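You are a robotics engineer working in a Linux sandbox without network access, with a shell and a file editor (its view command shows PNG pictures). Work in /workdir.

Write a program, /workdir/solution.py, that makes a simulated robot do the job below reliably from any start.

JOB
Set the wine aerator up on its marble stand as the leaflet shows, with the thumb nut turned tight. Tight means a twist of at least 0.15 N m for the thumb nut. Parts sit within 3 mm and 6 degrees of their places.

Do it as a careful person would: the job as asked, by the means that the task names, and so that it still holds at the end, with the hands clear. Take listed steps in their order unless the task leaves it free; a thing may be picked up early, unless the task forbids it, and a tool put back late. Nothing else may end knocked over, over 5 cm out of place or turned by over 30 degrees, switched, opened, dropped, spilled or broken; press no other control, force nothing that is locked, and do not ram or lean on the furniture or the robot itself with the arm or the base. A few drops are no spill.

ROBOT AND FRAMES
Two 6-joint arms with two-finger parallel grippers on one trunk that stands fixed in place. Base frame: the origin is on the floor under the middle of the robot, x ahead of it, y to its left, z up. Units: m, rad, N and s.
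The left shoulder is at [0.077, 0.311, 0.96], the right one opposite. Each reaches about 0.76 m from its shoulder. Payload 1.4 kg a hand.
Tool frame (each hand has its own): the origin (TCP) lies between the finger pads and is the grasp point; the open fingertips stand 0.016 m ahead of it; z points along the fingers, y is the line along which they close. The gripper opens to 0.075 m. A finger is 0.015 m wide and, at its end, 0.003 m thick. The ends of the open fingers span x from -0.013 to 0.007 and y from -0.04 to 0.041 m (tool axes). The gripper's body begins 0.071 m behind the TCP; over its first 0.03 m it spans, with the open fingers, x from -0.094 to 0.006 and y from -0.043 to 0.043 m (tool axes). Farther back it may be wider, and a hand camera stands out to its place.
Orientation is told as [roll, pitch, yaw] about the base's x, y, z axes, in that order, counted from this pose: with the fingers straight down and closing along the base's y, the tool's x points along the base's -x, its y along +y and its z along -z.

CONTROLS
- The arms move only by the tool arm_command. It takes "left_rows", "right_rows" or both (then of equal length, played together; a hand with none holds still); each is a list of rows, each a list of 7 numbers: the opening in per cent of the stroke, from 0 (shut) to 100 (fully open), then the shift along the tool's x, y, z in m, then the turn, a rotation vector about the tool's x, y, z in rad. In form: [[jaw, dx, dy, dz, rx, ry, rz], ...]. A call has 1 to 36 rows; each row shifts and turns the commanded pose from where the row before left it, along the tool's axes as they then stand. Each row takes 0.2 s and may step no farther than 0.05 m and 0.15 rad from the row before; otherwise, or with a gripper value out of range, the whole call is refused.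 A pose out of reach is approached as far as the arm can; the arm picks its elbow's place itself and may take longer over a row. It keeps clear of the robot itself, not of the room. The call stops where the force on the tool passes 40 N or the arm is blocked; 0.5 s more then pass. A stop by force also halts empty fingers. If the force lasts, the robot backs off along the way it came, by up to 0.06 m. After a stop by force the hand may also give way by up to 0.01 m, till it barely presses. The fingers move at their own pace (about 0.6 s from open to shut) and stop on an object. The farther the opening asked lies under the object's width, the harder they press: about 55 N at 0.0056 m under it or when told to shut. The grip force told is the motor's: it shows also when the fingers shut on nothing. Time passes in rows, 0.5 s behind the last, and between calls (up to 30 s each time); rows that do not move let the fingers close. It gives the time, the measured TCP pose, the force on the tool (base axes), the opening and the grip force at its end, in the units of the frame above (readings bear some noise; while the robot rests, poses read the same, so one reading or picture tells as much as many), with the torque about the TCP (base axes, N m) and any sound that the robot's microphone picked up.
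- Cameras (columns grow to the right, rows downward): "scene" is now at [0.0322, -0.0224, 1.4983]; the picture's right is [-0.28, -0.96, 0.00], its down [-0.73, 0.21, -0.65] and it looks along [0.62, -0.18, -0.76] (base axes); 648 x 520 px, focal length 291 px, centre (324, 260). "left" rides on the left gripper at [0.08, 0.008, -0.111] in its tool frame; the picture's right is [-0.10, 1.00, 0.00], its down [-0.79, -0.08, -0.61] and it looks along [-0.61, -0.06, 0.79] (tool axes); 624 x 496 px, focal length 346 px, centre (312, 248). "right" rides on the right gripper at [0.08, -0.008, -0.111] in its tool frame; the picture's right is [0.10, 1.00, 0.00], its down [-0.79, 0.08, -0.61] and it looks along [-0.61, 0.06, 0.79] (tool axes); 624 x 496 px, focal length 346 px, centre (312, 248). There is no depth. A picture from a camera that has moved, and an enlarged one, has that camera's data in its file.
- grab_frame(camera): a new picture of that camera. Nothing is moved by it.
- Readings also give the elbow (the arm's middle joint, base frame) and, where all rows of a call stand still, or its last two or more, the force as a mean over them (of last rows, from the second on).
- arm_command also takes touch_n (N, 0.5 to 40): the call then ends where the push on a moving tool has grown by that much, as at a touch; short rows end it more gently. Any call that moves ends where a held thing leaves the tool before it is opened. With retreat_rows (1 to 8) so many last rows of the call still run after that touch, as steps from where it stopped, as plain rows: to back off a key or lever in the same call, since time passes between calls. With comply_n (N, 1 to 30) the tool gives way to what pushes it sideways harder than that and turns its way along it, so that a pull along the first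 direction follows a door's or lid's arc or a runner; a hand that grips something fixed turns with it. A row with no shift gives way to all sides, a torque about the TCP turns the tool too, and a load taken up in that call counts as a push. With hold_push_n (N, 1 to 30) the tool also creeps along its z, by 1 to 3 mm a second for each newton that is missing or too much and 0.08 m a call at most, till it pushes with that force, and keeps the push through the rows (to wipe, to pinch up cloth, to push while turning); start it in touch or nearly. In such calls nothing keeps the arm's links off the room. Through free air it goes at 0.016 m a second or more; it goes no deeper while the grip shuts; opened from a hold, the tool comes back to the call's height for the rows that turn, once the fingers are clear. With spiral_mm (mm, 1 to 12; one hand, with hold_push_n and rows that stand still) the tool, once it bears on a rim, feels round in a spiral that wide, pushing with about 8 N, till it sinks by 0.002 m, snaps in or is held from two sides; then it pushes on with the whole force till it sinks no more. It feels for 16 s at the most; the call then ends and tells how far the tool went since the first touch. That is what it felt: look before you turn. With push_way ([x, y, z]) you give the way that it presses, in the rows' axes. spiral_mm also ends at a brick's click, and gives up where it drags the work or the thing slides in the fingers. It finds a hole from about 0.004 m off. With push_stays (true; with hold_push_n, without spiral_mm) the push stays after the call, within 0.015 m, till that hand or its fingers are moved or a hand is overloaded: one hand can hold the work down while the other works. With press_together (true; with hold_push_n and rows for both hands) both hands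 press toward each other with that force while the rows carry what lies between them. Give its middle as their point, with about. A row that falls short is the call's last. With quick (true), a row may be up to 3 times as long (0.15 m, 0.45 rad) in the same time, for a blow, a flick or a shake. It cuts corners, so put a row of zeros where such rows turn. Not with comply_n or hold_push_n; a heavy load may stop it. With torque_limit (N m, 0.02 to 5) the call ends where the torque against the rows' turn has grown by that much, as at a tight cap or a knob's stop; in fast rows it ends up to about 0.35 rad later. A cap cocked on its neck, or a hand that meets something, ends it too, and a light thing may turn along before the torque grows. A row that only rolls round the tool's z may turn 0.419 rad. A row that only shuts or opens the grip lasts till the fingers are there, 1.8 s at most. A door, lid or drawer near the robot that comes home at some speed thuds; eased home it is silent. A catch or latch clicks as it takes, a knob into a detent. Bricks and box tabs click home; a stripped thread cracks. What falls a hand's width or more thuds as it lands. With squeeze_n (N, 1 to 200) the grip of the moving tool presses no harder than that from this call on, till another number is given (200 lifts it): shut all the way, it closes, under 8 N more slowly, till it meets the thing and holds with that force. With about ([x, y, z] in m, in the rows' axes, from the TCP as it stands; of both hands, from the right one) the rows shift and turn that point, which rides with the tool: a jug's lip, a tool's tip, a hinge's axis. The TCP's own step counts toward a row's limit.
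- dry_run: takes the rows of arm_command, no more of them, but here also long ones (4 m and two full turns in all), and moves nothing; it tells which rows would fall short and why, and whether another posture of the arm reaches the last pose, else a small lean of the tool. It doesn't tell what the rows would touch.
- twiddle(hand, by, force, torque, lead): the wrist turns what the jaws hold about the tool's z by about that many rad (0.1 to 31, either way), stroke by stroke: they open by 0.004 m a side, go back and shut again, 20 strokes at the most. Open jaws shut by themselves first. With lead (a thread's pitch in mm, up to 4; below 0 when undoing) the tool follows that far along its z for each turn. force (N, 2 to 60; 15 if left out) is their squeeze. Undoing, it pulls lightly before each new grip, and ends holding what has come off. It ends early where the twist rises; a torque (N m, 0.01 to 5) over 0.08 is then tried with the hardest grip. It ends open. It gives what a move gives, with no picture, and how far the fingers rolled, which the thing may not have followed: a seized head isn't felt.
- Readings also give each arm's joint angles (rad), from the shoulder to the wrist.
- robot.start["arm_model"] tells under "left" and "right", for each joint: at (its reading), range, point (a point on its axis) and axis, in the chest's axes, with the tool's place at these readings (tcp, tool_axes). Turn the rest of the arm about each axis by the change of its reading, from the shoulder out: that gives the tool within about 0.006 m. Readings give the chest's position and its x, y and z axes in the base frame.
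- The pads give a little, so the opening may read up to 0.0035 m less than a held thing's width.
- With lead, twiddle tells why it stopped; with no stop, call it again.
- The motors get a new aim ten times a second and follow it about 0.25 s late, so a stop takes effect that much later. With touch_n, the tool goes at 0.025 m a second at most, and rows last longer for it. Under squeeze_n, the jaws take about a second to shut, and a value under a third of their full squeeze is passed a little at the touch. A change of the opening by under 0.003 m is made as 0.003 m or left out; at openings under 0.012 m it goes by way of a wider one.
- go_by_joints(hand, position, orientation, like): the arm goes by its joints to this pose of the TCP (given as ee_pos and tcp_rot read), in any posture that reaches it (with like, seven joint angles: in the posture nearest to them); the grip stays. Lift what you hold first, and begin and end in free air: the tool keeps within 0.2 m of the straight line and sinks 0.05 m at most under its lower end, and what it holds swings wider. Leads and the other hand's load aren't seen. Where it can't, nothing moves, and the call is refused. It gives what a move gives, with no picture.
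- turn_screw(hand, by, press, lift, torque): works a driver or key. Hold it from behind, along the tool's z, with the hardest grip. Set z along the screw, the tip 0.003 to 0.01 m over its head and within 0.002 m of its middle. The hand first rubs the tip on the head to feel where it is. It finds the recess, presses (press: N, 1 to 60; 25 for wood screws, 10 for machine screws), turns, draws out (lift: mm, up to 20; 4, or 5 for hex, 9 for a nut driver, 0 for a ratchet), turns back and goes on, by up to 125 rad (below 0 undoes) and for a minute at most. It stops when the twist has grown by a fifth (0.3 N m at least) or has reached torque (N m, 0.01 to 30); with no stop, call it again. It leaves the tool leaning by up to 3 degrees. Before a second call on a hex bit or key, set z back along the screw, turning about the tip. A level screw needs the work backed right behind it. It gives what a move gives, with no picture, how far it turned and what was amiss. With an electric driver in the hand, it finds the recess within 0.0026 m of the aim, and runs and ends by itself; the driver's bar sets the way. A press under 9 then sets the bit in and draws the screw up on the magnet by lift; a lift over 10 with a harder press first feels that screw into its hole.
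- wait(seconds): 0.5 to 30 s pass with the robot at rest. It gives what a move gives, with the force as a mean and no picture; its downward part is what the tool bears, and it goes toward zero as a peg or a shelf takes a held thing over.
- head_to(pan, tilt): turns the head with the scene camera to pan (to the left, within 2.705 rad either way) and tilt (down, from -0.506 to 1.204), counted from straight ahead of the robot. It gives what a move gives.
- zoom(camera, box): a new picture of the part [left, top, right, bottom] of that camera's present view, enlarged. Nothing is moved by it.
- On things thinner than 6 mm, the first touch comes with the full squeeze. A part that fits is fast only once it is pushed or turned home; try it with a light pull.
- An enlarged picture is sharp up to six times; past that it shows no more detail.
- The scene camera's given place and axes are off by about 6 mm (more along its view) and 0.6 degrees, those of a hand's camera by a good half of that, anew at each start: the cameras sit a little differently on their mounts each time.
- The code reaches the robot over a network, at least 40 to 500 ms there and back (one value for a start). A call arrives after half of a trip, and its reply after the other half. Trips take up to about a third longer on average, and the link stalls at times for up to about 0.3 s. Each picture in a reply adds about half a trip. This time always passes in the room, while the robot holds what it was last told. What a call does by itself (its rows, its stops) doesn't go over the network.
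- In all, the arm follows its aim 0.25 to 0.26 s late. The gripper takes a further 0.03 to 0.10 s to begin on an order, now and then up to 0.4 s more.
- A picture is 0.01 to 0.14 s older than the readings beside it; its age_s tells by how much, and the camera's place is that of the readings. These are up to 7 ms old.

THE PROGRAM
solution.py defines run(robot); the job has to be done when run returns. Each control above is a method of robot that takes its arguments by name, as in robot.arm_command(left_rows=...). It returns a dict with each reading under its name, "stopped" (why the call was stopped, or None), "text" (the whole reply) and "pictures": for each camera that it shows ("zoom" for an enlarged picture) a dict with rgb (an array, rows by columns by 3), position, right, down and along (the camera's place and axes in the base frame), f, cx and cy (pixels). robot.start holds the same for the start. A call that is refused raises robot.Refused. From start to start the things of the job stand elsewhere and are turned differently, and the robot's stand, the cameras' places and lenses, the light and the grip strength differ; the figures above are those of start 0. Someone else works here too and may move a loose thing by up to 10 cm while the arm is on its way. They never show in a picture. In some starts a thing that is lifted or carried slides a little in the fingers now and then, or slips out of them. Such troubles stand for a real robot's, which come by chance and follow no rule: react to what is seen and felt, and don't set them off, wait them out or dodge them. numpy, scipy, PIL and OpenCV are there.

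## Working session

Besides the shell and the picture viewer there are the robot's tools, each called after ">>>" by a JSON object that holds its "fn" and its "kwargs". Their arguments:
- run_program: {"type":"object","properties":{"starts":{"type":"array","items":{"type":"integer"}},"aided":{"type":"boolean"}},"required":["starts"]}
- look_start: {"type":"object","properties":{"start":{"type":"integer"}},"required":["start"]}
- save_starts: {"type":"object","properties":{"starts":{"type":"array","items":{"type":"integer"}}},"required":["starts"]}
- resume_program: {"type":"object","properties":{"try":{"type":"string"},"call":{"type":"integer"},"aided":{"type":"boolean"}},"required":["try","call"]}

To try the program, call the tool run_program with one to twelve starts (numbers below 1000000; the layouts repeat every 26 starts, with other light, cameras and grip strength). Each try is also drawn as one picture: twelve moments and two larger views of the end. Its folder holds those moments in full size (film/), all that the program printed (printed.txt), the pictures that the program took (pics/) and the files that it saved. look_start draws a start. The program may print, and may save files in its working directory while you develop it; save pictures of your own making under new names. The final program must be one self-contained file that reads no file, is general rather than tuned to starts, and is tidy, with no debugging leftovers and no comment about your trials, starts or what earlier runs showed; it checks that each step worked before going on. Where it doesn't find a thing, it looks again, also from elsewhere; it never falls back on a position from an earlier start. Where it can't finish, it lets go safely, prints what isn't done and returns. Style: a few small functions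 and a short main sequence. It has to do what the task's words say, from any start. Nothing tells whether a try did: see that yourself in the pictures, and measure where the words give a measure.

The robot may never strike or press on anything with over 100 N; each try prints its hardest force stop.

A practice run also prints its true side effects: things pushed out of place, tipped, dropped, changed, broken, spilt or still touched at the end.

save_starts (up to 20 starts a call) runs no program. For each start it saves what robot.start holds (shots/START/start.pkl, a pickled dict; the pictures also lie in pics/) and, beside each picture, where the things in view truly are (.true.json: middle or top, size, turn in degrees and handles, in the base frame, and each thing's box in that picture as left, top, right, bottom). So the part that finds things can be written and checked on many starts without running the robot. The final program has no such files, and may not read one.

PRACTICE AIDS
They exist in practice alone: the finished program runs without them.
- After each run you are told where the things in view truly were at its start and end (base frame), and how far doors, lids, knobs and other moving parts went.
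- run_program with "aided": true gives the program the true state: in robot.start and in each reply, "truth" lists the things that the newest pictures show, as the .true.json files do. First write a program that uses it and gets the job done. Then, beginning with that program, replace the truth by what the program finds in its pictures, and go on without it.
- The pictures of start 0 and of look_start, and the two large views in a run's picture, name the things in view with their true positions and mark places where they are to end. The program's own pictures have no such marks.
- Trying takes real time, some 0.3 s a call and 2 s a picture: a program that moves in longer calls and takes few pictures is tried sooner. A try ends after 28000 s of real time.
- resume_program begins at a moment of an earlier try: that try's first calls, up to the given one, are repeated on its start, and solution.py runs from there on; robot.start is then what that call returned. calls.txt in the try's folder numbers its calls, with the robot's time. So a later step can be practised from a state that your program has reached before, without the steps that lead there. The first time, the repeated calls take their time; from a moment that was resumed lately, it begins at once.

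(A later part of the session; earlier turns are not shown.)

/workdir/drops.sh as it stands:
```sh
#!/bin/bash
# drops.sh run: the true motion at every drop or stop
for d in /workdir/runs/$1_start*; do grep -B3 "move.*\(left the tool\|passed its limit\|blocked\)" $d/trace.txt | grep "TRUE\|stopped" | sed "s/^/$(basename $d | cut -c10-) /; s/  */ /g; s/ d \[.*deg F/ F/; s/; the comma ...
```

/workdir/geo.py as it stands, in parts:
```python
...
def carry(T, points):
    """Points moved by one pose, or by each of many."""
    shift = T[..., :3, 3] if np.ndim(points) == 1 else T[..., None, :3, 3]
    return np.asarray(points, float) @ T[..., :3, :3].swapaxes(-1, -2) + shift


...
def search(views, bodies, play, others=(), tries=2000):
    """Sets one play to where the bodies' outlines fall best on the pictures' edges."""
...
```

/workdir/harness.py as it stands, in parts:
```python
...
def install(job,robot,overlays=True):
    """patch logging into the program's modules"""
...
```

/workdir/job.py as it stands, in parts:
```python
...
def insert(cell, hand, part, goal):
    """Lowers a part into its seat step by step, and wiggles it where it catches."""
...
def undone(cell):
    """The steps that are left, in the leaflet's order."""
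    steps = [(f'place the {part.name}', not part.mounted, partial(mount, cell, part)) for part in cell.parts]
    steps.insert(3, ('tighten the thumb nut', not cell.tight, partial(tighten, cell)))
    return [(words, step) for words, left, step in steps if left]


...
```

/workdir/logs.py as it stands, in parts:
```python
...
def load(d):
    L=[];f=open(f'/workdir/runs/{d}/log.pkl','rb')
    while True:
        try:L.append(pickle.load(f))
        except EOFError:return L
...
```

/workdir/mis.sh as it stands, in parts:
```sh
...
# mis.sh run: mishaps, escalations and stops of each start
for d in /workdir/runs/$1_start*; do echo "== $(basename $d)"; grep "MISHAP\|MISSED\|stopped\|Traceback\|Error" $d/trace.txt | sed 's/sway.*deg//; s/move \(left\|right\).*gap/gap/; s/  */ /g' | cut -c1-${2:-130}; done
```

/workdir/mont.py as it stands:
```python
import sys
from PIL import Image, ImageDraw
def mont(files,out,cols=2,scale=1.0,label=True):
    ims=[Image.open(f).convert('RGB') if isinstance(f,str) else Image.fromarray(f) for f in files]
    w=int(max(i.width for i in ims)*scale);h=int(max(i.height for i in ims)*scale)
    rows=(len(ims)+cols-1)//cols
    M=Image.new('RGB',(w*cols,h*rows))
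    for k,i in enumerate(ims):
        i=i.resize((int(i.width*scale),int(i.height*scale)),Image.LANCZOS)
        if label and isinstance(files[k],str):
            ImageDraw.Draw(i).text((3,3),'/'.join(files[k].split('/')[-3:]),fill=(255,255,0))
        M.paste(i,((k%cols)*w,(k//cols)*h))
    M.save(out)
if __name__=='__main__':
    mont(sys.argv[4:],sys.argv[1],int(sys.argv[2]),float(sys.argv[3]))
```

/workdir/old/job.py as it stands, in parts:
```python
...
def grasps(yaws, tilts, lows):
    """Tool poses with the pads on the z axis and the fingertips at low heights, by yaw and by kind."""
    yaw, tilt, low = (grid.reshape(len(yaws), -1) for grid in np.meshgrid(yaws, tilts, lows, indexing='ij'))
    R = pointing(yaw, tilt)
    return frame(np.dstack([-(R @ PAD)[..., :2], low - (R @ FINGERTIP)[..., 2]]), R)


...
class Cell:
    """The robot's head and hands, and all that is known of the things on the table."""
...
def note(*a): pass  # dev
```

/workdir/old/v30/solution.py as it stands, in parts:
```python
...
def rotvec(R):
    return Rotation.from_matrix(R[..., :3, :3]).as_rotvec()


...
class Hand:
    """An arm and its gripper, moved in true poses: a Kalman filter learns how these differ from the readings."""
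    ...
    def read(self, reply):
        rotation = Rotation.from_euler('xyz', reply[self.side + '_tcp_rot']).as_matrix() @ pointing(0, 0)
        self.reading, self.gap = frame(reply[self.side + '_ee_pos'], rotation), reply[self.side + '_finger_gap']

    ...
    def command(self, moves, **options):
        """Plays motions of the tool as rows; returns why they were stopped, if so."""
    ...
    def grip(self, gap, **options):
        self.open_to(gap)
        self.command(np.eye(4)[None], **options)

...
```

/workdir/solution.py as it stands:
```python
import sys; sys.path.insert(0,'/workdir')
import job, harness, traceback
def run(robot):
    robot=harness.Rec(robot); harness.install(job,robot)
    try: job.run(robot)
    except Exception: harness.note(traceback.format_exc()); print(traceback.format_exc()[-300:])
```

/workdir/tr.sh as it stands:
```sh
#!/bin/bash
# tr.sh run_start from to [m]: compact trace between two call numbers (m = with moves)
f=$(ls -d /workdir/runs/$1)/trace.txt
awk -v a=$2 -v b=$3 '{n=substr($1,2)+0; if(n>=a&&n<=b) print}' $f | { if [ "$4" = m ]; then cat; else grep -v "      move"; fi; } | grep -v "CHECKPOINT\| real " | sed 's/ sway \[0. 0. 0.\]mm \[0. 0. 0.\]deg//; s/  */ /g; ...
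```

```bash
cd /workdir; for r in 018 019 020 021 022 024 025 035; do ./drops.sh $r 2>/dev/null; done | grep TRUE | cut -c1-130; cat slips.py | head -30
```

```text
5 [26 41s] TRUE drip cup [0.4, 0.073, 0.804] -> [0.4, 0.073, 0.778] yaw -115 tilt 0
11 [91 134s] TRUE marble aerator stand [0.467, 0.035, 0.88] -> [0.471, 0.035, 0.883] yaw -45 tilt 2
11 [92 135s] TRUE marble aerator stand [0.471, 0.035, 0.883] -> [0.468, 0.036, 0.88] yaw -46 tilt 0
28 [352 582s] TRUE sediment sieve [0.609, -0.225, 0.807] -> [0.706, -0.3, 0.772] yaw -88 tilt 0
31 [27 56s] TRUE drip cup [0.533, 0.003, 0.882] -> [0.526, 0.0, 0.869] yaw -81 tilt 11
36 [26 49s] TRUE drip cup [0.355, 0.131, 0.805] -> [0.345, 0.063, 0.788] yaw 96 tilt 24
38 [53 75s] TRUE drip cup [0.513, -0.005, 0.839] -> [0.514, 0.002, 0.839] yaw -54 tilt 11
38 [93 131s] TRUE ring arm [0.514, 0.172, 0.819] -> [0.54, 0.177, 0.779] yaw -90 tilt 0
38 [436 664s] TRUE sediment sieve [0.447, -0.217, 0.809] -> [0.498, -0.205, 0.781] yaw -94 tilt 0
38 [117 152s] TRUE thumb nut [0.407, 0.143, 0.805] -> [0.419, 0.146, 0.778] yaw 178 tilt 0
38 [141 185s] TRUE thumb nut [0.417, 0.144, 0.802] -> [0.429, 0.142, 0.778] yaw 179 tilt 0
14 [66 102s] TRUE drip cup [0.445, -0.016, 0.805] -> [0.483, -0.038, 0.778] yaw -70 tilt 0
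19 [106 160s] TRUE ring arm [0.297, 0.271, 0.824] -> [0.315, 0.241, 0.779] yaw 56 tilt 0
"""dev: how high and far the hand was when a part slipped out, and how the part landed"""
import sys,glob,os
from logs import *
for d in sorted(sum([glob.glob(f'runs/{r}_start*') for r in sys.argv[1:]],[])):
    if not os.path.exists(d+'/log.pkl'): continue
    L=load(os.path.basename(d)); g=None
    for k,e in enumerate(L):
        if 'squeeze_n' in e['args']: g=e
        if 'left the tool' in (e.get('stopped') or '') and g:
            s='left' if 'left_rows' in e['args'] else 'right'
            p0=np.array(g['state'][s+'_ee_pos']); dp=(np.array(e['state'][s+'_ee_pos'])-p0)*1000
            t=min(g['truth'],key=lambda t:norm(np.array(t['centre'])-p0)) if g.get('truth') else None
            t2=t and next((truth(x,t['name']) for x in L[k+2:] if truth(x,t['name'])),None)
            print(d[5:],e['n'],t and t['name'],'up',round(dp[2]),'side',round(norm(dp[:2])),'dt',round(e['time_s']-g['time_s'],1),'landed',t2 and (np.round((np.array(t2['centre'])-t['centre'])*1000),t2['tilt']))
```

```bash
cd /workdir && cat > droptest.py <<'E'
"""dev: mounts the ring arm and the aerator only, and lets the aerator go on its way once"""
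import sys; sys.path.insert(0,'/workdir')
import job, arms, harness, traceback, numpy as np, os
def run(robot):
    robot=harness.Rec(robot); harness.install(job,robot)
    init=job.Cell.__init__; undone=job.undone; command=arms.Hand.command; left=[1]
    k=int(np.random.default_rng(int(abs(robot.start['left_ee_pos'][0]*1e4)+abs(robot.start['right_ee_pos'][1]*1e4))).integers(0,4))
    def new(s,r): init(s,r); s.parts=[s.ring_arm,s.aerator,s.cup,s.nut,s.sieve]
    job.Cell.__init__=new
    job.undone=lambda c:[(w,s) for w,s in undone(c) if 'ring' in w or 'aerator' in w]
    def drop(s,moves,**o):
        if left and s.load and s.load.name=='aerator' and sys._getframe(2).f_code.co_name=='travel':
            left.pop(); rows=np.c_[np.where(np.arange(len(moves))<k,0,85),moves[:,:3,3],arms.rotvec(moves)][:k+3].tolist()
            s.read(robot.arm_command(**{s.side+'_rows':rows})); s.jaw=85.; harness.note('DROP at row',k); s.grip(.075)
            return 'the held thing left the tool'
        return command(s,moves,**o)
    arms.Hand.command=drop
    try: job.run(robot)
    except Exception: harness.note(traceback.format_exc()); print(traceback.format_exc()[-300:])
E
cp droptest.py solution.py
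```

```text
(no output)
```

>>> {"fn": "run_program", "kwargs": {"starts": [0,1,3,6,8,10,15,20], "aided": true}}

```text
start 0: the program ran to its end; ended at 599 s after 351 calls; force stops 0; side effects: none; picture: runs/036_start0/film.png
truly, at the start (base frame, m): marble aerator stand middle [0.508, -0.005, 0.88], turned -90.0 degrees; drip cup middle [0.413, 0.125, 0.778], turned -90.0 degrees; ring arm middle [0.518, 0.17, 0.779], turned -90.0 degrees; wine aerator middle [0.417, -0.202, 0.819], turned 158.0 degrees; sediment sieve middle [0.519, -0.187, 0.781], turned 6.0 degrees; thumb nut middle [0.372, -0.006, 0.778], turned 147.0 degrees
truly, at the end (base frame, m): marble aerator stand middle [0.508, -0.005, 0.88], turned -90.0 degrees; drip cup middle [0.413, 0.125, 0.778], turned -90.0 degrees; ring arm middle [0.509, 0.0, 0.968], turned -90.0 degrees; wine aerator middle [0.104, -0.178, 0.096], turned 44.0 degrees; sediment sieve middle [0.522, -0.185, 0.781], turned 6.0 degrees; thumb nut middle [0.372, -0.006, 0.778], turned 147.0 degrees
truly, parts that move: middle table drawer slides from 0 (shut) to 330 (open) mm: 0 at the start, 0 to 0 on the way, 0 at the end; left table drawer slides from 0 (shut) to 330 (open) mm: 0 at the start, 0 to 0 on the way, 0 at the end; right table drawer slides from 0 (shut) to 330 (open) mm: 0 at the start, 0 to 0 on the way, 0 at the end
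A step failed: the held thing left the tool
A step failed: the aerator is not to be seen
A step failed: the aerator is not to be seen
A step failed: the aerator is not to be seen
A step failed: the aerator is not to be seen
A step failed: the aerator is not where it was
A step failed: the aerator is not where it was
A step failed: the aerator is not where it was
A step failed: the aerator is not where it was
Not done: place the aerator

start 1: the program ran to its end; ended at 276 s after 199 calls; force stops 0; side effects: none; picture: runs/036_start1/film.png
truly, at the start (base frame, m): marble aerator stand middle [0.458, 0.045, 0.88], turned -90.0 degrees; drip cup middle [0.363, 0.175, 0.778], turned -90.0 degrees; ring arm middle [0.468, 0.22, 0.779], turned -90.0 degrees; wine aerator middle [0.423, -0.083, 0.819], turned -113.0 degrees; sediment sieve middle [0.364, -0.206, 0.78], turned 53.0 degrees; thumb nut middle [0.307, 0.108, 0.772], turned 19.0 degrees; black work board middle [0.418, 0.05, 0.796], turned -90.0 degrees; aerator leaflet middle [0.628, 0.04, 0.893], turned -90.0 degrees; tumbler middle [0.63, -0.46, 0.806], turned -90.0 degrees; dip dish middle [0.62, -0.31, 0.78], turned -90.0 degrees
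truly, at the end (base frame, m): marble aerator stand middle [0.458, 0.045, 0.88], turned -90.0 degrees; drip cup middle [0.363, 0.175, 0.778], turned -90.0 degrees; ring arm middle [0.426, 0.237, 0.779], turned -85.0 degrees; wine aerator middle [0.423, -0.083, 0.819], turned -112.0 degrees; sediment sieve middle [0.364, -0.206, 0.78], turned 53.0 degrees; thumb nut middle [0.307, 0.108, 0.772], turned 19.0 degrees; black work board middle [0.418, 0.05, 0.796], turned -90.0 degrees
A step failed: the fingers missed the ring arm
A step failed: the fingers missed the ring arm
A step failed: the fingers missed the ring arm
A step failed: the fingers missed the ring arm
A step failed: the fingers missed the ring arm
A step failed: the fingers missed the ring arm
A step failed: the ring arm is not where it was
A step failed: the ring arm is not where it was
A step failed: the fingers missed the ring arm
Not done: place the ring arm, place the aerator

start 3: the program ran to its end; ended at 255 s after 151 calls; force stops 0; side effects: none; picture: runs/036_start3/film.png
truly, at the start (base frame, m): marble aerator stand middle [0.505, -0.073, 0.88], turned -90.0 degrees; drip cup middle [0.409, 0.016, 0.778], turned -96.0 degrees; ring arm middle [0.491, 0.11, 0.779], turned 96.0 degrees; wine aerator middle [0.498, -0.226, 0.819], turned 175.0 degrees; sediment sieve middle [0.387, -0.108, 0.781], turned -95.0 degrees; thumb nut middle [0.415, 0.137, 0.778], turned -90.0 degrees; black work board middle [0.465, -0.068, 0.796], turned -90.0 degrees
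truly, at the end (base frame, m): marble aerator stand middle [0.505, -0.073, 0.88], turned -90.0 degrees; drip cup middle [0.409, 0.016, 0.778], turned -96.0 degrees; ring arm middle [0.505, -0.068, 0.968], turned -90.0 degrees; wine aerator middle [0.505, -0.096, 0.954], turned -139.0 degrees; sediment sieve middle [0.387, -0.108, 0.781], turned -95.0 degrees; thumb nut middle [0.415, 0.137, 0.778], turned -90.0 degrees; black work board middle [0.465, -0.068, 0.796], turned -90.0 degrees
truly, parts that move: middle table drawer slides from 0 (shut) to 330 (open) mm: 0 at the start, 0 to 0 on the way, 0 at the end; right table drawer slides from 0 (shut) to 330 (open) mm: 0 at the start, 0 to 0 on the way, 0 at the end
A step failed: the held thing left the tool

start 6: the program ran to its end; ended at 174 s after 113 calls; force stops 0; side effects: none; picture: runs/036_start6/film.png
truly, at the start (base frame, m): marble aerator stand middle [0.469, 0.108, 0.88], turned -45.0 degrees; drip cup middle [0.323, 0.063, 0.778], turned 137.0 degrees; ring arm middle [0.352, 0.239, 0.779], turned -45.0 degrees; wine aerator middle [0.433, -0.017, 0.819], turned -174.0 degrees; sediment sieve middle [0.574, -0.103, 0.781], turned 138.0 degrees; thumb nut middle [0.276, 0.18, 0.778], turned 129.0 degrees; black work board middle [0.437, 0.084, 0.796], turned -45.0 degrees; record brush middle [0.382, 0.453, 0.771], turned -53.0 degrees; aerator leaflet middle [0.592, 0.225, 0.893], turned -45.0 degrees; coaster middle [0.283, 0.552, 0.763], turned -35.0 degrees; screw cap middle [0.692, 0.302, 1.127], turned 135.0 degrees
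truly, at the end (base frame, m): marble aerator stand middle [0.469, 0.108, 0.88], turned -45.0 degrees; drip cup middle [0.323, 0.063, 0.778], turned 137.0 degrees; ring arm middle [0.465, 0.112, 0.968], turned -45.0 degrees; wine aerator middle [0.486, 0.092, 0.954], turned -145.0 degrees; sediment sieve middle [0.574, -0.103, 0.781], turned 138.0 degrees; thumb nut middle [0.276, 0.18, 0.778], turned 129.0 degrees; record brush middle [0.382, 0.453, 0.771], turned -53.0 degrees; coaster middle [0.283, 0.552, 0.763], turned -35.0 degrees; bottle stopper middle [0.544, 0.566, 1.009], turned -57.0 degrees; bottle stopper middle [0.456, 0.647, 1.073], turned -35.0 degrees; coaster middle [0.198, 0.636, 0.763], turned -45.0 degrees; whisky bottle middle [0.456, 0.647, 0.943], turned -35.0 degrees; aerator leaflet middle [0.592, 0.225, 0.893], turned -45.0 degrees; black work board middle [0.437, 0.084, 0.796], turned -45.0 degrees; whisky bottle middle [0.544, 0.566, 0.911], turned -57.0 degrees
truly, parts that move: middle table drawer slides from 0 (shut) to 330 (open) mm: 0 at the start, 0 to 0 on the way, 0 at the end
A step failed: the held thing left the tool

start 8: the program ran to its end; ended at 278 s after 195 calls; force stops 0; side effects: none; picture: runs/036_start8/film.png
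truly, at the start (base frame, m): marble aerator stand middle [0.49, -0.06, 0.88], turned -45.0 degrees; drip cup middle [0.331, -0.036, 0.778], turned -45.0 degrees; ring arm middle [0.373, 0.071, 0.779], turned -45.0 degrees; wine aerator middle [0.471, -0.193, 0.819], turned -83.0 degrees; sediment sieve middle [0.575, -0.308, 0.781], turned 120.0 degrees; thumb nut middle [0.367, -0.089, 0.778], turned 38.0 degrees; black work board middle [0.459, -0.085, 0.796], turned -45.0 degrees; record brush middle [0.417, 0.276, 0.771], turned -53.0 degrees; aerator leaflet middle [0.628, 0.048, 0.893], turned -45.0 degrees; coaster middle [0.318, 0.375, 0.763], turned -35.0 degrees
truly, at the end (base frame, m): marble aerator stand middle [0.49, -0.06, 0.88], turned -45.0 degrees; drip cup middle [0.331, -0.036, 0.778], turned -45.0 degrees; ring arm middle [0.487, -0.056, 0.968], turned -45.0 degrees; wine aerator middle [0.508, -0.077, 0.954], turned -72.0 degrees; sediment sieve middle [0.575, -0.308, 0.781], turned 120.0 degrees; thumb nut middle [0.367, -0.089, 0.778], turned 38.0 degrees; coaster middle [0.318, 0.375, 0.763], turned -35.0 degrees; coaster middle [0.233, 0.46, 0.763], turned -45.0 degrees; bottle stopper middle [0.491, 0.47, 1.073], turned -35.0 degrees; record brush middle [0.417, 0.276, 0.771], turned -53.0 degrees; whisky bottle middle [0.491, 0.47, 0.943], turned -35.0 degrees; bottle stopper middle [0.58, 0.389, 1.009], turned -57.0 degrees; whisky bottle middle [0.58, 0.389, 0.911], turned -57.0 degrees; pickup head middle [0.486, 0.642, 0.915], turned to -4.1 degrees (shut -9.0, open 2.0); black work board middle [0.459, -0.085, 0.796], turned -45.0 degrees; cue lever middle [0.524, 0.637, 0.898], turned to 50.0 degrees (shut 0.0, open 50.0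)
truly, parts that move: middle table drawer slides from 0 (shut) to 330 (open) mm: 0 at the start, 0 to 0 on the way, 0 at the end; power and volume knob turns from 0 (shut) to 240 (open) degrees: -0 at the start, -0 to -0 on the way, -0 at the end; pickup head turns from -9 (shut) to 2 (open) degrees: -4.1 at the start, -4.1 to -4.1 on the way, -4.1 at the end; speed knob turns from 0 (shut) to 60 (open) degrees: 60 at the start, 60 to 60 on the way, 60 at the end; cue lever turns from 0 (shut) to 50 (open) degrees: 50 at the start, 50 to 50 on the way, 50 at the end
A step failed: the held thing left the tool
A step failed: stopped in row 5 (right hand): the held thing left the tool; the commanded pose is now the measured one
A step failed: the ring arm is not where it was
A step failed: the ring arm is not where it was

start 10: the program ran to its end; ended at 250 s after 145 calls; force stops 0; side effects: none; picture: runs/036_start10/film.png
truly, at the start (base frame, m): marble aerator stand middle [0.458, 0.045, 0.88], turned -90.0 degrees; drip cup middle [0.357, 0.131, 0.778], turned 91.0 degrees; ring arm middle [0.468, 0.22, 0.779], turned -90.0 degrees; wine aerator middle [0.465, -0.114, 0.819], turned 160.0 degrees; sediment sieve middle [0.371, -0.199, 0.781], turned 99.0 degrees; thumb nut middle [0.341, 0.032, 0.778], turned -70.0 degrees; black work board middle [0.418, 0.05, 0.796], turned -90.0 degrees; aerator leaflet middle [0.628, 0.04, 0.893], turned -90.0 degrees; tumbler middle [0.63, -0.46, 0.806], turned -90.0 degrees; middle table drawer middle [0.513, 0.05, 0.639], slid to 0.0 (shut 0.0, open 0.33); dip dish middle [0.62, -0.31, 0.78], turned -90.0 degrees; right table drawer middle [0.513, -0.537, 0.639], slid to 0.0 (shut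 0.0, open 0.33)
truly, at the end (base frame, m): marble aerator stand middle [0.458, 0.045, 0.88], turned -90.0 degrees; drip cup middle [0.357, 0.131, 0.778], turned 91.0 degrees; ring arm middle [0.458, 0.05, 0.968], turned -90.0 degrees; wine aerator middle [0.458, 0.021, 0.954], turned 50.0 degrees; sediment sieve middle [0.371, -0.199, 0.781], turned 99.0 degrees; thumb nut middle [0.341, 0.032, 0.778], turned -70.0 degrees; black work board middle [0.418, 0.05, 0.796], turned -90.0 degrees
truly, parts that move: middle table drawer slides from 0 (shut) to 330 (open) mm: 0 at the start, 0 to 0 on the way, 0 at the end; right table drawer slides from 0 (shut) to 330 (open) mm: 0 at the start, 0 to 0 on the way, 0 at the end; left table drawer slides from 0 (shut) to 330 (open) mm: 0 at the start, 0 to 0 on the way, 0 at the end
A step failed: the held thing left the tool
A step failed: the aerator cannot be gripped where it lies
A step failed: the aerator cannot be gripped where it lies
A step failed: the aerator cannot be gripped where it lies
A step failed: the aerator cannot be gripped where it lies

start 15: the program ran to its end; ended at 281 s after 170 calls; force stops 0; side effects: none; picture: runs/036_start15/film.png
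truly, at the start (base frame, m): marble aerator stand middle [0.451, -0.009, 0.88], turned -26.0 degrees; drip cup middle [0.412, 0.134, 0.778], turned 56.0 degrees; ring arm middle [0.518, 0.17, 0.779], turned -90.0 degrees; wine aerator middle [0.417, -0.225, 0.819], turned -133.0 degrees; sediment sieve middle [0.508, -0.205, 0.781], turned -90.0 degrees; thumb nut middle [0.418, 0.205, 0.778], turned -90.0 degrees
truly, at the end (base frame, m): marble aerator stand middle [0.451, -0.009, 0.88], turned -26.0 degrees; drip cup middle [0.412, 0.134, 0.778], turned 56.0 degrees; ring arm middle [0.447, -0.007, 0.968], turned -26.0 degrees; wine aerator middle [0.473, -0.019, 0.954], turned 77.0 degrees; sediment sieve middle [0.508, -0.205, 0.781], turned -90.0 degrees; thumb nut middle [0.418, 0.205, 0.778], turned -90.0 degrees
truly, parts that move: middle table drawer slides from 0 (shut) to 330 (open) mm: 0 at the start, 0 to 0 on the way, 0 at the end; left table drawer slides from 0 (shut) to 330 (open) mm: 0 at the start, 0 to 0 on the way, 0 at the end; right table drawer slides from 0 (shut) to 330 (open) mm: 0 at the start, 0 to 0 on the way, 0 at the end
A step failed: the aerator is not where it was
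A step failed: the held thing left the tool

start 20: the program ran to its end; ended at 180 s after 114 calls; force stops 0; side effects: none; picture: runs/036_start20/film.png
truly, at the start (base frame, m): marble aerator stand middle [0.458, 0.037, 0.88], turned -45.0 degrees; drip cup middle [0.314, 0.021, 0.778], turned -139.0 degrees; ring arm middle [0.342, 0.168, 0.779], turned -45.0 degrees; wine aerator middle [0.386, -0.035, 0.819], turned -123.0 degrees; sediment sieve middle [0.613, -0.129, 0.781], turned 172.0 degrees; thumb nut middle [0.246, 0.121, 0.778], turned -45.0 degrees; black work board middle [0.427, 0.012, 0.796], turned -45.0 degrees; aerator leaflet middle [0.592, 0.154, 0.893], turned -45.0 degrees; record brush middle [0.382, 0.382, 0.771], turned -53.0 degrees
truly, at the end (base frame, m): marble aerator stand middle [0.458, 0.037, 0.88], turned -45.0 degrees; drip cup middle [0.314, 0.021, 0.778], turned -139.0 degrees; ring arm middle [0.455, 0.041, 0.968], turned -45.0 degrees; wine aerator middle [0.476, 0.02, 0.954], turned -153.0 degrees; sediment sieve middle [0.613, -0.129, 0.781], turned 172.0 degrees; thumb nut middle [0.246, 0.121, 0.778], turned -45.0 degrees; record brush middle [0.382, 0.382, 0.771], turned -53.0 degrees; coaster middle [0.283, 0.481, 0.763], turned -35.0 degrees; coaster middle [0.198, 0.566, 0.763], turned -45.0 degrees; whisky bottle middle [0.456, 0.576, 0.943], turned -35.0 degrees; bottle stopper middle [0.544, 0.495, 1.009], turned -57.0 degrees; whisky bottle middle [0.544, 0.495, 0.911], turned -57.0 degrees; aerator leaflet middle [0.592, 0.154, 0.893], turned -45.0 degrees
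truly, parts that move: middle table drawer slides from 0 (shut) to 330 (open) mm: 0 at the start, 0 to 0 on the way, 0 at the end; speed knob turns from 0 (shut) to 60 (open) degrees: 60 at the start, 60 to 60 on the way, 60 at the end; power and volume knob turns from 0 (shut) to 240 (open) degrees: -0 at the start, -0 to -0 on the way, -0 at the end
A step failed: the held thing left the tool
```

```bash
cd /workdir; ./tr.sh 036_start1 13 50 m | cut -c1-150 | head -60
```

```text
[13] found ring arm 0.9008 p[462.9 259.9 770.2] yaw-90.9 tilt0.8
[13] found aerator 0.8642 p[415.1 -88.1 769.4] yaw-91.1 tilt1.5
[13] found drip cup 0.9262 p[355.8 171.3 770.7] yaw-90.9 tilt0.1
[13] found sieve 0.7472 p[351.6 -204.3 770.7] yaw-90.4 tilt27.4
[13] found thumb nut 0.6534 p[300.9 102.1 771.4] yaw146.0 tilt30.9
[13] vs truth: stand [-8. -5. 1.] arm[2 0 0] aerator[-1 0 0] cup[1 1 1] nut[-2 1 7] sieve[-4 1 1]
[13] plan ring arm left 0.4953 (1,7) False
[13] way 0.03714 [0.0964 0.0697] 1
[14] move left 8 d [-83.6 -201.7 82.9]mm [15.2 -16.1 37.2]deg F [0.6 0.5 2.5] T [0. 0.11 -0.02] gap 0.075 
[15] fit left x1.0 stand0.89 sway [-5.9 3.2 -3.1]mm [2.4 0.3 -1.2]deg 
[15] fit left x1.0 stand0.89 sway [-6.2 3.9 -4.]mm [2.5 0.2 -1.2]deg 
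[15] way 0.01285 [0.0641 0.0471] 1
[16] TRUE ring arm [0.468, 0.22, 0.779] -> [0.462, 0.222, 0.779] yaw -90 tilt 0
[16] move left 8 d [-4.4 173.9 142.2]mm [-16.3 -12.4 -25.5]deg F [-1. 1.1 2.8] T [-0.01 0.12 0.] gap 0.075 
[17] TRUE ring arm [0.462, 0.222, 0.779] -> [0.426, 0.237, 0.779] yaw -85 tilt 0
[17] fit left x1.3 arm0.14 sway [2.9 -4.5 -0.4]mm [-0.4 0.3 0.1]deg MISSED
[18] fit left x1.0 arm0.27 sway [3. -4.7 -0.5]mm [-0.4 0.2 0.3]deg MISSED
[19] study ring arm 0.5932 p[486.1 173.5 770.4] yaw152.9 tilt0.6
[20] fit left x2.1 arm0.62 sway [0.2 -0.9 0.4]mm [-0.4 0. -0.]deg 
[20] plan ring arm left 1.327 (1,3) False
[20] way 0 [0.0453 0.0275] 61
[21] move left 19 d [-60.4 24.8 19.7]mm [44.7 13.2 109.1]deg F [-8. 0.3 -0.7] T [-0.03 -0.04 0.04] gap 0.048 
[22] fit left x1.3 arm0.52 sway [1.6 -2.3 -0.1]mm [0.6 -0.1 0.1]deg 
[23] move left 2 d [-1.3 -1.5 20.5]mm [1.5 -0.9 0.4]deg F [0.9 0. 1.4] T [0.02 0.06 -0.03] gap 0.048 
[24] fit left x2.1 arm0.52 sway [0.3 0.2 0.1]mm [0. 0.1 0.1]deg 
[25] move left 3 d [0. 1.2 29.1]mm [-0.4 -0.5 0.]deg F [-3.2 0.8 1.9] T [0.05 -0.04 -0.07] gap 0.048 
[26] move left 1 d [-0.5 -2. 0.2]mm [-0.4 -0.1 -0.4]deg F [7.2 -0.4 0.1] T [0.06 0. -0.06] gap 0.048 
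[27] fit left x1.8 arm0.52 sway [0.5 -0.3 -0.1]mm [-0.1 0.1 0.2]deg 
[28] move left 2 d [0.1 1.9 7.8]mm [0. 0.3 0.6]deg F [-4. 1.4 1.7] T [0.08 0.02 0.06] gap 0.048 
[29] move left 1 d [1. -3. 3.1]mm [0.5 0.2 0.1]deg F [4.8 -1.2 0.1] T [0.06 0.04 0.06] gap 0.048 
[30] move left 1 d [0. 0. 0.]mm [0. 0. 0.]deg F [0.9 -0.1 0.4] T [-0.03 -0.05 0.01] gap 0 
[30] gripped 0
[31] move left 1 d [0. 0. 0.]mm [0. 0. 0.]deg F [0.4 0.3 0.6] T [-0.01 0.03 -0.02] gap 0.0482 
[31] MISHAP the fingers missed the ring arm
[32] move left 1 d [0. 0. 0.]mm [0. 0. 0.]deg F [0.6 0.4 1.2] T [-0.03 0. -0.01] gap 0.0482 
[33] move left 4 d [-0.4 0.6 -40.1]mm [-0. 0.1 -0.]deg F [3.9 -1.8 -2.2] T [-0.05 -0.05 0.03] gap 0.0482 
[34] move left 4 d [-18.3 0.5 -38.5]mm [0.1 0.2 0.3]deg F [-0.2 -0.7 -2.9] T [-0.02 0.01 -0.01] gap 0.0482 
[35] move right 1 d [0. 0. 0.]mm [0. 0. 0.]deg F [-0.2 0.1 -0.5] T [0.01 0.03 0.02] gap 0.075 
[35] way 0.005042 [0.035 0.095] 1
[36] move left 19 d [199.9 -166.1 -189.9]mm [-32.5 5. -122.3]deg F [2.5 -0.2 2.5] T [-0.06 -0.01 -0.05] gap 0.0482 
[37] fit scene x6.0 stand0.89 
[38] fit scene x6.0 arm0.47 MISSED
[39] fit scene x6.0 arm0.51 
[39] seat ring arm [38.1 78.1 -188.9]mm [1.7 -0.7 -116.9]deg
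[40] fit scene x6.0 aerator0.87 
[41] fit scene x6.0 cup0.92 
[42] fit scene x6.0 nut0.68 
[43] fit scene x6.0 sieve0.84 
[43] vs truth: stand [-8. -5. 1.] arm[31 -43 1] aerator[-1 0 0] cup[1 1 2] nut[-2 1 7] sieve[-4 1 0]
[43] plan ring arm left 2.485 (1,3) False
[43] way 0.003426 [0.0966 0.0334] 1
[44] move left 19 d [-213.4 141.8 220.1]mm [31.1 -5.6 123.4]deg F [-9.4 0.6 -0.1] T [0.01 0. 0.07] gap 0.0482 
[45] fit left x1.3 arm0.53 sway [0.8 1.1 1.1]mm [0.1 0. 0.1]deg 
[46] move left 2 d [-2.6 1.4 20.8]mm [1.4 -1.6 -0.6]deg F [-7.5 0.1 0.1] T [0.03 -0.01 -0.02] gap 0.0482 
[47] fit left x2.1 arm0.57 sway [0.8 0. 0.4]mm [0. -0.1 -0.]deg 
[48] move left 3 d [0.5 -0.4 28.7]mm [-0. -0.3 -0.1]deg F [-0.7 -0.2 2.1] T [0.02 0.02 -0.03] gap 0.0482 
[49] move left 1 d [0.1 -2. 0.1]mm [-0.2 0.1 -0.3]deg F [1. 0.9 -1.4] T [-0.07 -0.04 -0.07] gap 0.0482 
[50] fit left x1.7 arm0.55 sway [0.2 0.2 -0.8]mm [0.1 0.1 -0.]deg 
```

```bash
cd /workdir && python - <<'E'
import glob,re,collections,numpy as np
D=collections.defaultdict(list)
for f in glob.glob('runs/0[23]*_start*/trace.txt'):
    if '036_start1/' in f or '036_start0/' in f or '029' in f: continue
    for l in open(f):
        m=re.search(r'fit (\w+) x\S+ (.*) sway',l)
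        if m and 'MISSED' not in l:
            items=re.findall(r'([a-z]+)(\d\.\d\d)',m[2])
            for k,v in items: D[k,'head' if m[1]=='scene' else 'hand',min(len(items),2)].append(float(v))
        m=re.search(r'study (.*) (0\.\d+) p',l)
        if m: D['study',m[1],0].append(float(m[2]))
for k in sorted(D): print(k,len(D[k]),np.percentile(D[k],[0,.5,2,10,50]).round(2) if k[0]!='study' else np.sort(D[k]).round(2))
E
for s in 10 8 0 3 15 6 20; do echo == $s; grep "DROP\|TRUE wine\|plan\|study\|MISHAP\|found aerator" runs/036_start$s/trace.txt | sed 's/  */ /g; s/TRUE wine aerator.*->/T/' | cut -c1-100 | awk '/DROP/{p=1} p' | uniq | grep -v "T .*tilt [0-9]$" | head -${N:-16}; done
```

```text
('aerator', 'hand', 1) 176 [0.66 0.67 0.76 0.81 0.87]
('aerator', 'hand', 2) 385 [0.76 0.79 0.81 0.84 0.9 ]
('aerator', 'head', 1) 198 [0.68 0.69 0.69 0.86 0.9 ]
('arm', 'hand', 1) 207 [0.87 0.87 0.87 0.9  0.92]
('arm', 'hand', 2) 1864 [0.66 0.72 0.74 0.79 0.88]
('arm', 'head', 1) 117 [0.84 0.84 0.84 0.87 0.91]
('board', 'hand', 1) 47 [0.81 0.82 0.85 0.86 0.94]
('board', 'head', 2) 35 [0.77 0.78 0.79 0.84 0.89]
('cup', 'hand', 1) 125 [0.51 0.58 0.65 0.75 0.83]
('cup', 'hand', 2) 189 [0.54 0.65 0.68 0.76 0.83]
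('cup', 'head', 1) 87 [0.66 0.66 0.68 0.77 0.9 ]
('holder', 'head', 1) 201 [0.43 0.47 0.78 0.89 0.91]
('nut', 'hand', 1) 132 [0.63 0.73 0.8  0.85 0.9 ]
('nut', 'hand', 2) 1546 [0.69 0.75 0.79 0.83 0.88]
('nut', 'head', 1) 151 [0.55 0.56 0.68 0.73 0.87]
('sieve', 'hand', 1) 101 [0.64 0.65 0.66 0.7  0.79]
('sieve', 'hand', 2) 168 [0.65 0.66 0.68 0.75 0.85]
('sieve', 'head', 1) 228 [0.74 0.75 0.78 0.81 0.89]
('stand', 'hand', 1) 144 [0.56 0.56 0.63 0.8  0.87]
('stand', 'hand', 2) 2410 [0.48 0.54 0.57 0.79 0.88]
('stand', 'head', 1) 305 [0.86 0.86 0.87 0.88 0.9 ]
('stand', 'head', 2) 35 [0.85 0.85 0.85 0.87 0.89]
('study', 'aerator', 0) 11 [0.37 0.75 0.76 0.76 0.77 0.77 0.79 0.79 0.8  0.8  0.8 ]
('study', 'drip cup', 0) 13 [0.06 0.1  0.1  0.11 0.11 0.13 0.19 0.2  0.2  0.26 0.27 0.55 0.72]
('study', 'ring arm', 0) 2 [0.24 0.26]
('study', 'sieve', 0) 6 [0.29 0.68 0.69 0.7  0.74 0.74]
('study', 'thumb nut', 0) 10 [0.21 0.49 0.76 0.77 0.77 0.77 0.77 0.77 0.77 0.8 ]
== 10
[62 117s] DROP at row 2
[63 118s] MISHAP the held thing left the tool
[77 128s] found aerator 0.7826 p[459.4 -82.6 765.9] yaw139.9 tilt60.7
[77 128s] MISHAP the aerator cannot be gripped where it lies
[85 143s] MISHAP the aerator cannot be gripped where it lies
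[93 153s] MISHAP the aerator cannot be gripped where it lies
[101 164s] MISHAP the aerator cannot be gripped where it lies
[109 175s] plan aerator right 3.174 (20,3) False
[112 188s] study aerator 0.7545 p[452.9 -82.9 774.1] yaw150.3 tilt59.9
[123 209s] T [0.415, -0.058, 0.868] yaw 87 tilt 60
== 8
[59 85s] DROP at row 2
[60 86s] T [0.548, -0.17, 0.79] yaw -19 tilt 71
[60 86s] MISHAP the held thing left the tool
[74 94s] found aerator 0.7803 p[ 519.2 -171.6 774. ] yaw-8.5 tilt71.2
[74 94s] plan aerator right 2.263 (1,8) False
[77 103s] study aerator 0.8034 p[ 517.9 -171.4 775. ] yaw-51.2 tilt70.5
[78 103s] plan aerator right 2.2 (2,8) False
[81 108s] study aerator 0.7975 p[ 517.8 -171.4 774.5] yaw-63.0 tilt70.5
[92 124s] T [0.551, -0.168, 0.79] yaw -43 tilt 71
[92 124s] MISHAP stopped in row 5 (right hand): the held thing left the tool; the commanded pose is 
[107 133s] found aerator 0.7745 p[ 520.9 -170.1 775.1] yaw-62.9 tilt71.9
[107 133s] plan aerator right 2.634 (3,8) False
[110 145s] study aerator 0.7678 p[ 520.5 -170.6 775.2] yaw28.3 tilt71.3
[111 145s] plan aerator right 2.514 (0,8) False
[114 152s] study aerator 0.796 p[ 521.5 -169.6 775.9] yaw-52.3 tilt70.8
[115 152s] plan aerator right 2.5 (2,8) False
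== 0
[68 118s] DROP at row 1
[69 120s] T [0.104, -0.178, 0.096] yaw 44 tilt 180
[69 120s] MISHAP the held thing left the tool
[83 128s] found aerator 0.1616 p[306.8 49.2 785.1] yaw95.8 tilt83.0
[84 128s] found aerator 0.4745 p[494.2 -16.2 797. ] yaw-147.3 tilt29.4
[89 145s] found aerator 0.2958 p[ 533. -257.6 771.8] yaw-90.4 tilt4.4
[92 150s] found aerator 0.2393 p[ 467.6 -231.2 771.1] yaw69.0 tilt67.4
[96 158s] found aerator 0.4367 p[ 437. -126. 774.3] yaw28.1 tilt20.5
[99 163s] found aerator 0.3244 p[ 520.8 -205.7 771.6] yaw-90.2 tilt8.4
[103 170s] found aerator 0.3653 p[573.6 229.3 771.6] yaw-90.5 tilt1.2
[106 174s] found aerator 0.3415 p[572.7 120.9 774.2] yaw-121.7 tilt71.3
[110 183s] found aerator 0.3651 p[555.6 221.8 774.5] yaw-33.9 tilt26.8
[113 187s] found aerator 0.3804 p[543.4 217.9 772.6] yaw-33.7 tilt24.8
[117 198s] found aerator 0.248 p[364.8 -43. 770.2] yaw-90.8 tilt7.2
[121 207s] found aerator 0.4192 p[478.2 -69.6 779.3] yaw-150.2 tilt38.4
[124 211s] found aerator 0.322 p[470.4 -77.3 769.6] yaw-90.4 tilt2.3
== 3
[96 169s] DROP at row 0
[97 171s] MISHAP the held thing left the tool
[111 179s] found aerator 0.8433 p[ 501.9 -222.2 769.5] yaw-90.6 tilt0.1
[111 179s] plan aerator right 0.4343 (7,4) False
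== 15
[90 154s] DROP at row 3
[91 155s] MISHAP the held thing left the tool
[105 163s] found aerator 0.8 p[ 504.3 -146.6 774.3] yaw-139.5 tilt70.8
[105 163s] plan aerator right 1.851 (12,13) True
[108 177s] study aerator 0.7568 p[ 503.4 -146.9 775.1] yaw-133.2 tilt70.8
[117 193s] T [0.464, -0.187, 0.861] yaw 163 tilt 70
[132 216s] plan aerator left 0.4319 (14,4) False
== 6
[62 99s] DROP at row 1
[63 100s] MISHAP the held thing left the tool
[77 109s] found aerator 0.9048 p[437.2 -6.4 769.9] yaw-44.5 tilt0.2
[77 109s] plan aerator left 0.523 (1,4) False
== 20
[60 99s] DROP at row 0
[61 100s] MISHAP the held thing left the tool
[75 109s] found aerator 0.8948 p[393.5 -38.8 769.6] yaw-45.7 tilt1.2
[75 109s] plan aerator right 0.4152 (6,4) False
```

```bash
cd /workdir && ./tr.sh 036_start8 115 195 | grep -v "TRUE\| way " | cut -c1-125 | head -70
```

```text
[115] fit right x1.9 aerator0.90 sway [-0.5 -0.5 -0.9]mm [-0.1 0.1 -0.]deg 
[115] plan aerator right 2.5 (2,8) False
[117] fit right x1.4 aerator0.91 sway [0.3 -1.4 -0.1]mm [-0.1 0. -0.1]deg 
[118] study aerator 0.7926 p[520.2 -170.1 775.] yaw1.0 tilt70.9
[119] fit right x1.9 aerator0.90 sway [0.1 -0.3 0.]mm [-0. -0. -0.]deg 
[119] plan aerator right 2.439 (1,8) False
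[122] fit right x1.8 aerator0.89 sway [-0.4 1.8 -0.9]mm [0. 0.1 0.1]deg 
[124] fit right x1.5 aerator0.91 sway [0.5 -1.8 0.6]mm [-0.1 -0.1 -0.2]deg 
[127] gripped 0.0515
[129] fit right x1.3 aerator0.90 sway [-0.4 0.3 -1.2]mm [0. 0.2 0.]deg 
[131] fit right x1.1 arm0.30 stand0.45 aerator0.90 sway [-2.8 2.5 -7.7]mm [-0.4 0.8 0.5]deg MISSED
[132] fit right x1.0 arm0.37 stand0.47 aerator0.89 sway [-1.5 0.4 -7.7]mm [-0.4 0.8 0.2]deg MISSED
[132] MISHAP the ring arm is not where it was
[136] fit scene x5.1 stand0.90 
[136] vs truth: stand [17. -12. 1.] arm[0 -1 0] aerator[0 0 1] cup[-2 0 3] nut[-2 0 1] sieve[1 -1 -1]
[137] fit right x1.4 aerator0.84 
[139] fit right x1.2 arm0.00 stand0.79 aerator0.90 sway [-0.2 -0.1 1.2]mm [0.1 -0.1 0.]deg MISSED
[140] fit right x1.0 arm0.00 stand0.85 aerator0.90 sway [0.1 -0.2 0.7]mm [0. -0.1 -0.]deg MISSED
[140] MISHAP the ring arm is not where it was
[144] fit scene x5.1 stand0.91 
[144] vs truth: stand [17. -12. 1.] arm[0 -1 0] aerator[0 1 1] cup[-2 0 3] nut[-2 1 1] sieve[1 -1 -1]
[146] fit right x1.4 aerator0.91 sway [-1.1 0.8 1.]mm [0.2 -0.1 0.3]deg 
[148] fit right x1.4 aerator0.90 sway [0.1 0.3 0.8]mm [0.1 -0.1 0.1]deg 
[153] fit scene x5.1 stand0.90 
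[154] fit scene x6.0 arm0.90 
[154] seat ring arm [0. 0.1 0.2]mm [1.9 1. -0.]deg
[155] fit scene x6.0 aerator0.94 
[155] seat aerator [-210.2 89.9 -130.]mm [-42.8 57.5 28.2]deg
[156] fit scene x6.0 cup0.67 
[157] fit scene x6.0 nut0.70 
[158] fit scene x6.0 sieve0.89 
[158] vs truth: stand [17. -12. 1.] arm[0 -1 0] aerator[-1 1 1] cup[-2 0 3] nut[-2 0 1] sieve[1 -1 -1]
[158] plan aerator left 1.007 (1,6) False
[160] fit left x1.0 stand0.91 sway [12.6 -7.1 -2.7]mm [1.2 1.6 1.4]deg 
[160] fit left x1.0 stand0.91 sway [14.3 -6.9 -2.7]mm [1.3 1.4 1.5]deg 
[162] fit left x1.6 aerator0.90 sway [3.6 -5. 4.3]mm [-0.5 -0.8 -0.4]deg 
[163] study aerator 0.7907 p[312.5 1. 776.3] yaw12.9 tilt70.7
[164] fit left x2.0 aerator0.90 sway [0. -0.2 0.2]mm [-0. 0. 0.]deg 
[166] fit left x1.9 aerator0.89 sway [1.8 0.6 0.3]mm [-0. -0.1 0.2]deg 
[168] fit left x1.6 aerator0.89 sway [-0.1 -0.1 0.4]mm [0.2 -0.1 -0.]deg 
[170] gripped 0.0515
[172] fit left x1.4 aerator0.90 sway [-0. 0.8 -2.]mm [0.1 0.3 0.2]deg 
[174] fit left x1.3 arm0.70 stand0.70 aerator0.87 sway [-0.3 -0.3 -0.3]mm [-0. 0. -0.]deg 
[174] left [3.7 1. -83.5]mm [-0.6 -0.8 -0.]deg
[176] fit left x1.5 arm0.93 stand0.93 aerator0.86 sway [-1.1 -1.4 -5.2]mm [0.5 0.4 -0.3]deg 
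[176] left [2.6 -0.4 -57.]mm [-1.3 -0.8 0.]deg
[178] fit left x1.5 arm0.91 stand0.91 aerator0.88 sway [0.1 -0.1 -0.]mm [0. -0. 0.]deg 
[178] left [-0.6 -1. -62.6]mm [-0.1 0.3 0.]deg
[180] fit left x1.5 arm0.92 stand0.89 aerator0.87 sway [0.1 0.3 0.5]mm [-0.1 -0. -0.]deg 
[180] left [-2.2 0.7 -28.6]mm [0.3 0.6 0.]deg
[182] fit left x1.5 arm0.90 stand0.88 aerator0.84 sway [0.2 -0.2 0.3]mm [-0. -0. -0.]deg 
[182] left [-0.9 0.3 -24.5]mm [0.1 0.2 0.]deg
[184] fit left x1.5 arm0.90 stand0.87 aerator0.85 sway [0.2 0. 0.]mm [0. 0. -0.1]deg 
[184] left [0.2 -0.5 -11.6]mm [-0.3 -0.3 -0.]deg
[186] fit left x1.4 arm0.94 stand0.88 aerator0.86 sway [0.3 0.3 -0.1]mm [0.1 0. -0.]deg 
[186] left [-1.2 1. -0.2]mm [0.5 0.4 0.]deg
[189] fit left x1.8 stand0.90 aerator0.91 sway [0.9 1. -1.2]mm [0.1 0. 0.2]deg 
[189] seat aerator [0.7 -0.7 -0.3]mm [-0. 0.2 0.]deg
[191] fit scene x5.1 stand0.93 
[192] fit scene x6.0 aerator0.92 
[192] seat aerator [-0.6 -0.6 -0.3]mm [0.2 0.5 0.]deg
[193] fit scene x6.0 cup0.69 
[193] seat drip cup [-177.4 41.7 -17.]mm [-2.9 -9.8 0.4]deg
[194] fit scene x6.0 nut0.74 
[195] fit scene x6.0 sieve0.87 
[195] vs truth: stand [17. -12. 1.] arm[0 0 0] aerator[0 0 1] cup[-2 1 3] nut[-2 1 1] sieve[1 -1 -1]
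```

```bash
cd /workdir && python - <<'E'
from job import *
import pickle
c=Cell(type('R',(),dict(start=pickle.load(open('shots/0/start.pkl','rb')))))
h=c.hands[0]
for p in c.parts:
    print(p.name,[(int(round(np.degrees(np.arctan2(-g[2,0],-g[2,2])))),round(float(v[1]/v[2]),2)) for g in p.grasps[0] for v in [carry(inv(g@h.mount),np.array([0,0,-.025]))]][::1 if p.name not in('ring arm','thumb nut') else 2])
E
python mont.py tmp/m.png 3 0.66 runs/036_start8/ov/0131.jpg runs/036_start8/ov/0139.jpg runs/036_start8/ov/0174.jpg
```

```text
drip cup [(15, -0.24), (25, -0.28), (33, -0.3), (40, -0.32), (47, -0.34), (54, -0.36), (62, -0.37)]
ring arm [(15, -0.23), (25, -0.26), (33, -0.28), (40, -0.3), (47, -0.32), (54, -0.33), (62, -0.34)]
thumb nut [(15, -0.23), (25, -0.26), (33, -0.29), (40, -0.3), (47, -0.32), (54, -0.33), (62, -0.34), (72, -0.35), (85, -0.33), (100, -0.3), (-85, 0.15), (-70, 0.09), (-55, 0.04), (-40, -0.02)]
aerator [(15, -0.43), (25, -0.51), (33, -0.58), (40, -0.64), (47, -0.71), (54, -0.78), (62, -0.85), (72, -0.95), (85, -1.06), (100, -1.12), (-85, 0.33), (-70, 0.22), (-55, 0.1), (-40, -0.01)]
sieve [(15, -0.27), (25, -0.31), (33, -0.35), (40, -0.37), (47, -0.39), (54, -0.41), (62, -0.43)]
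```

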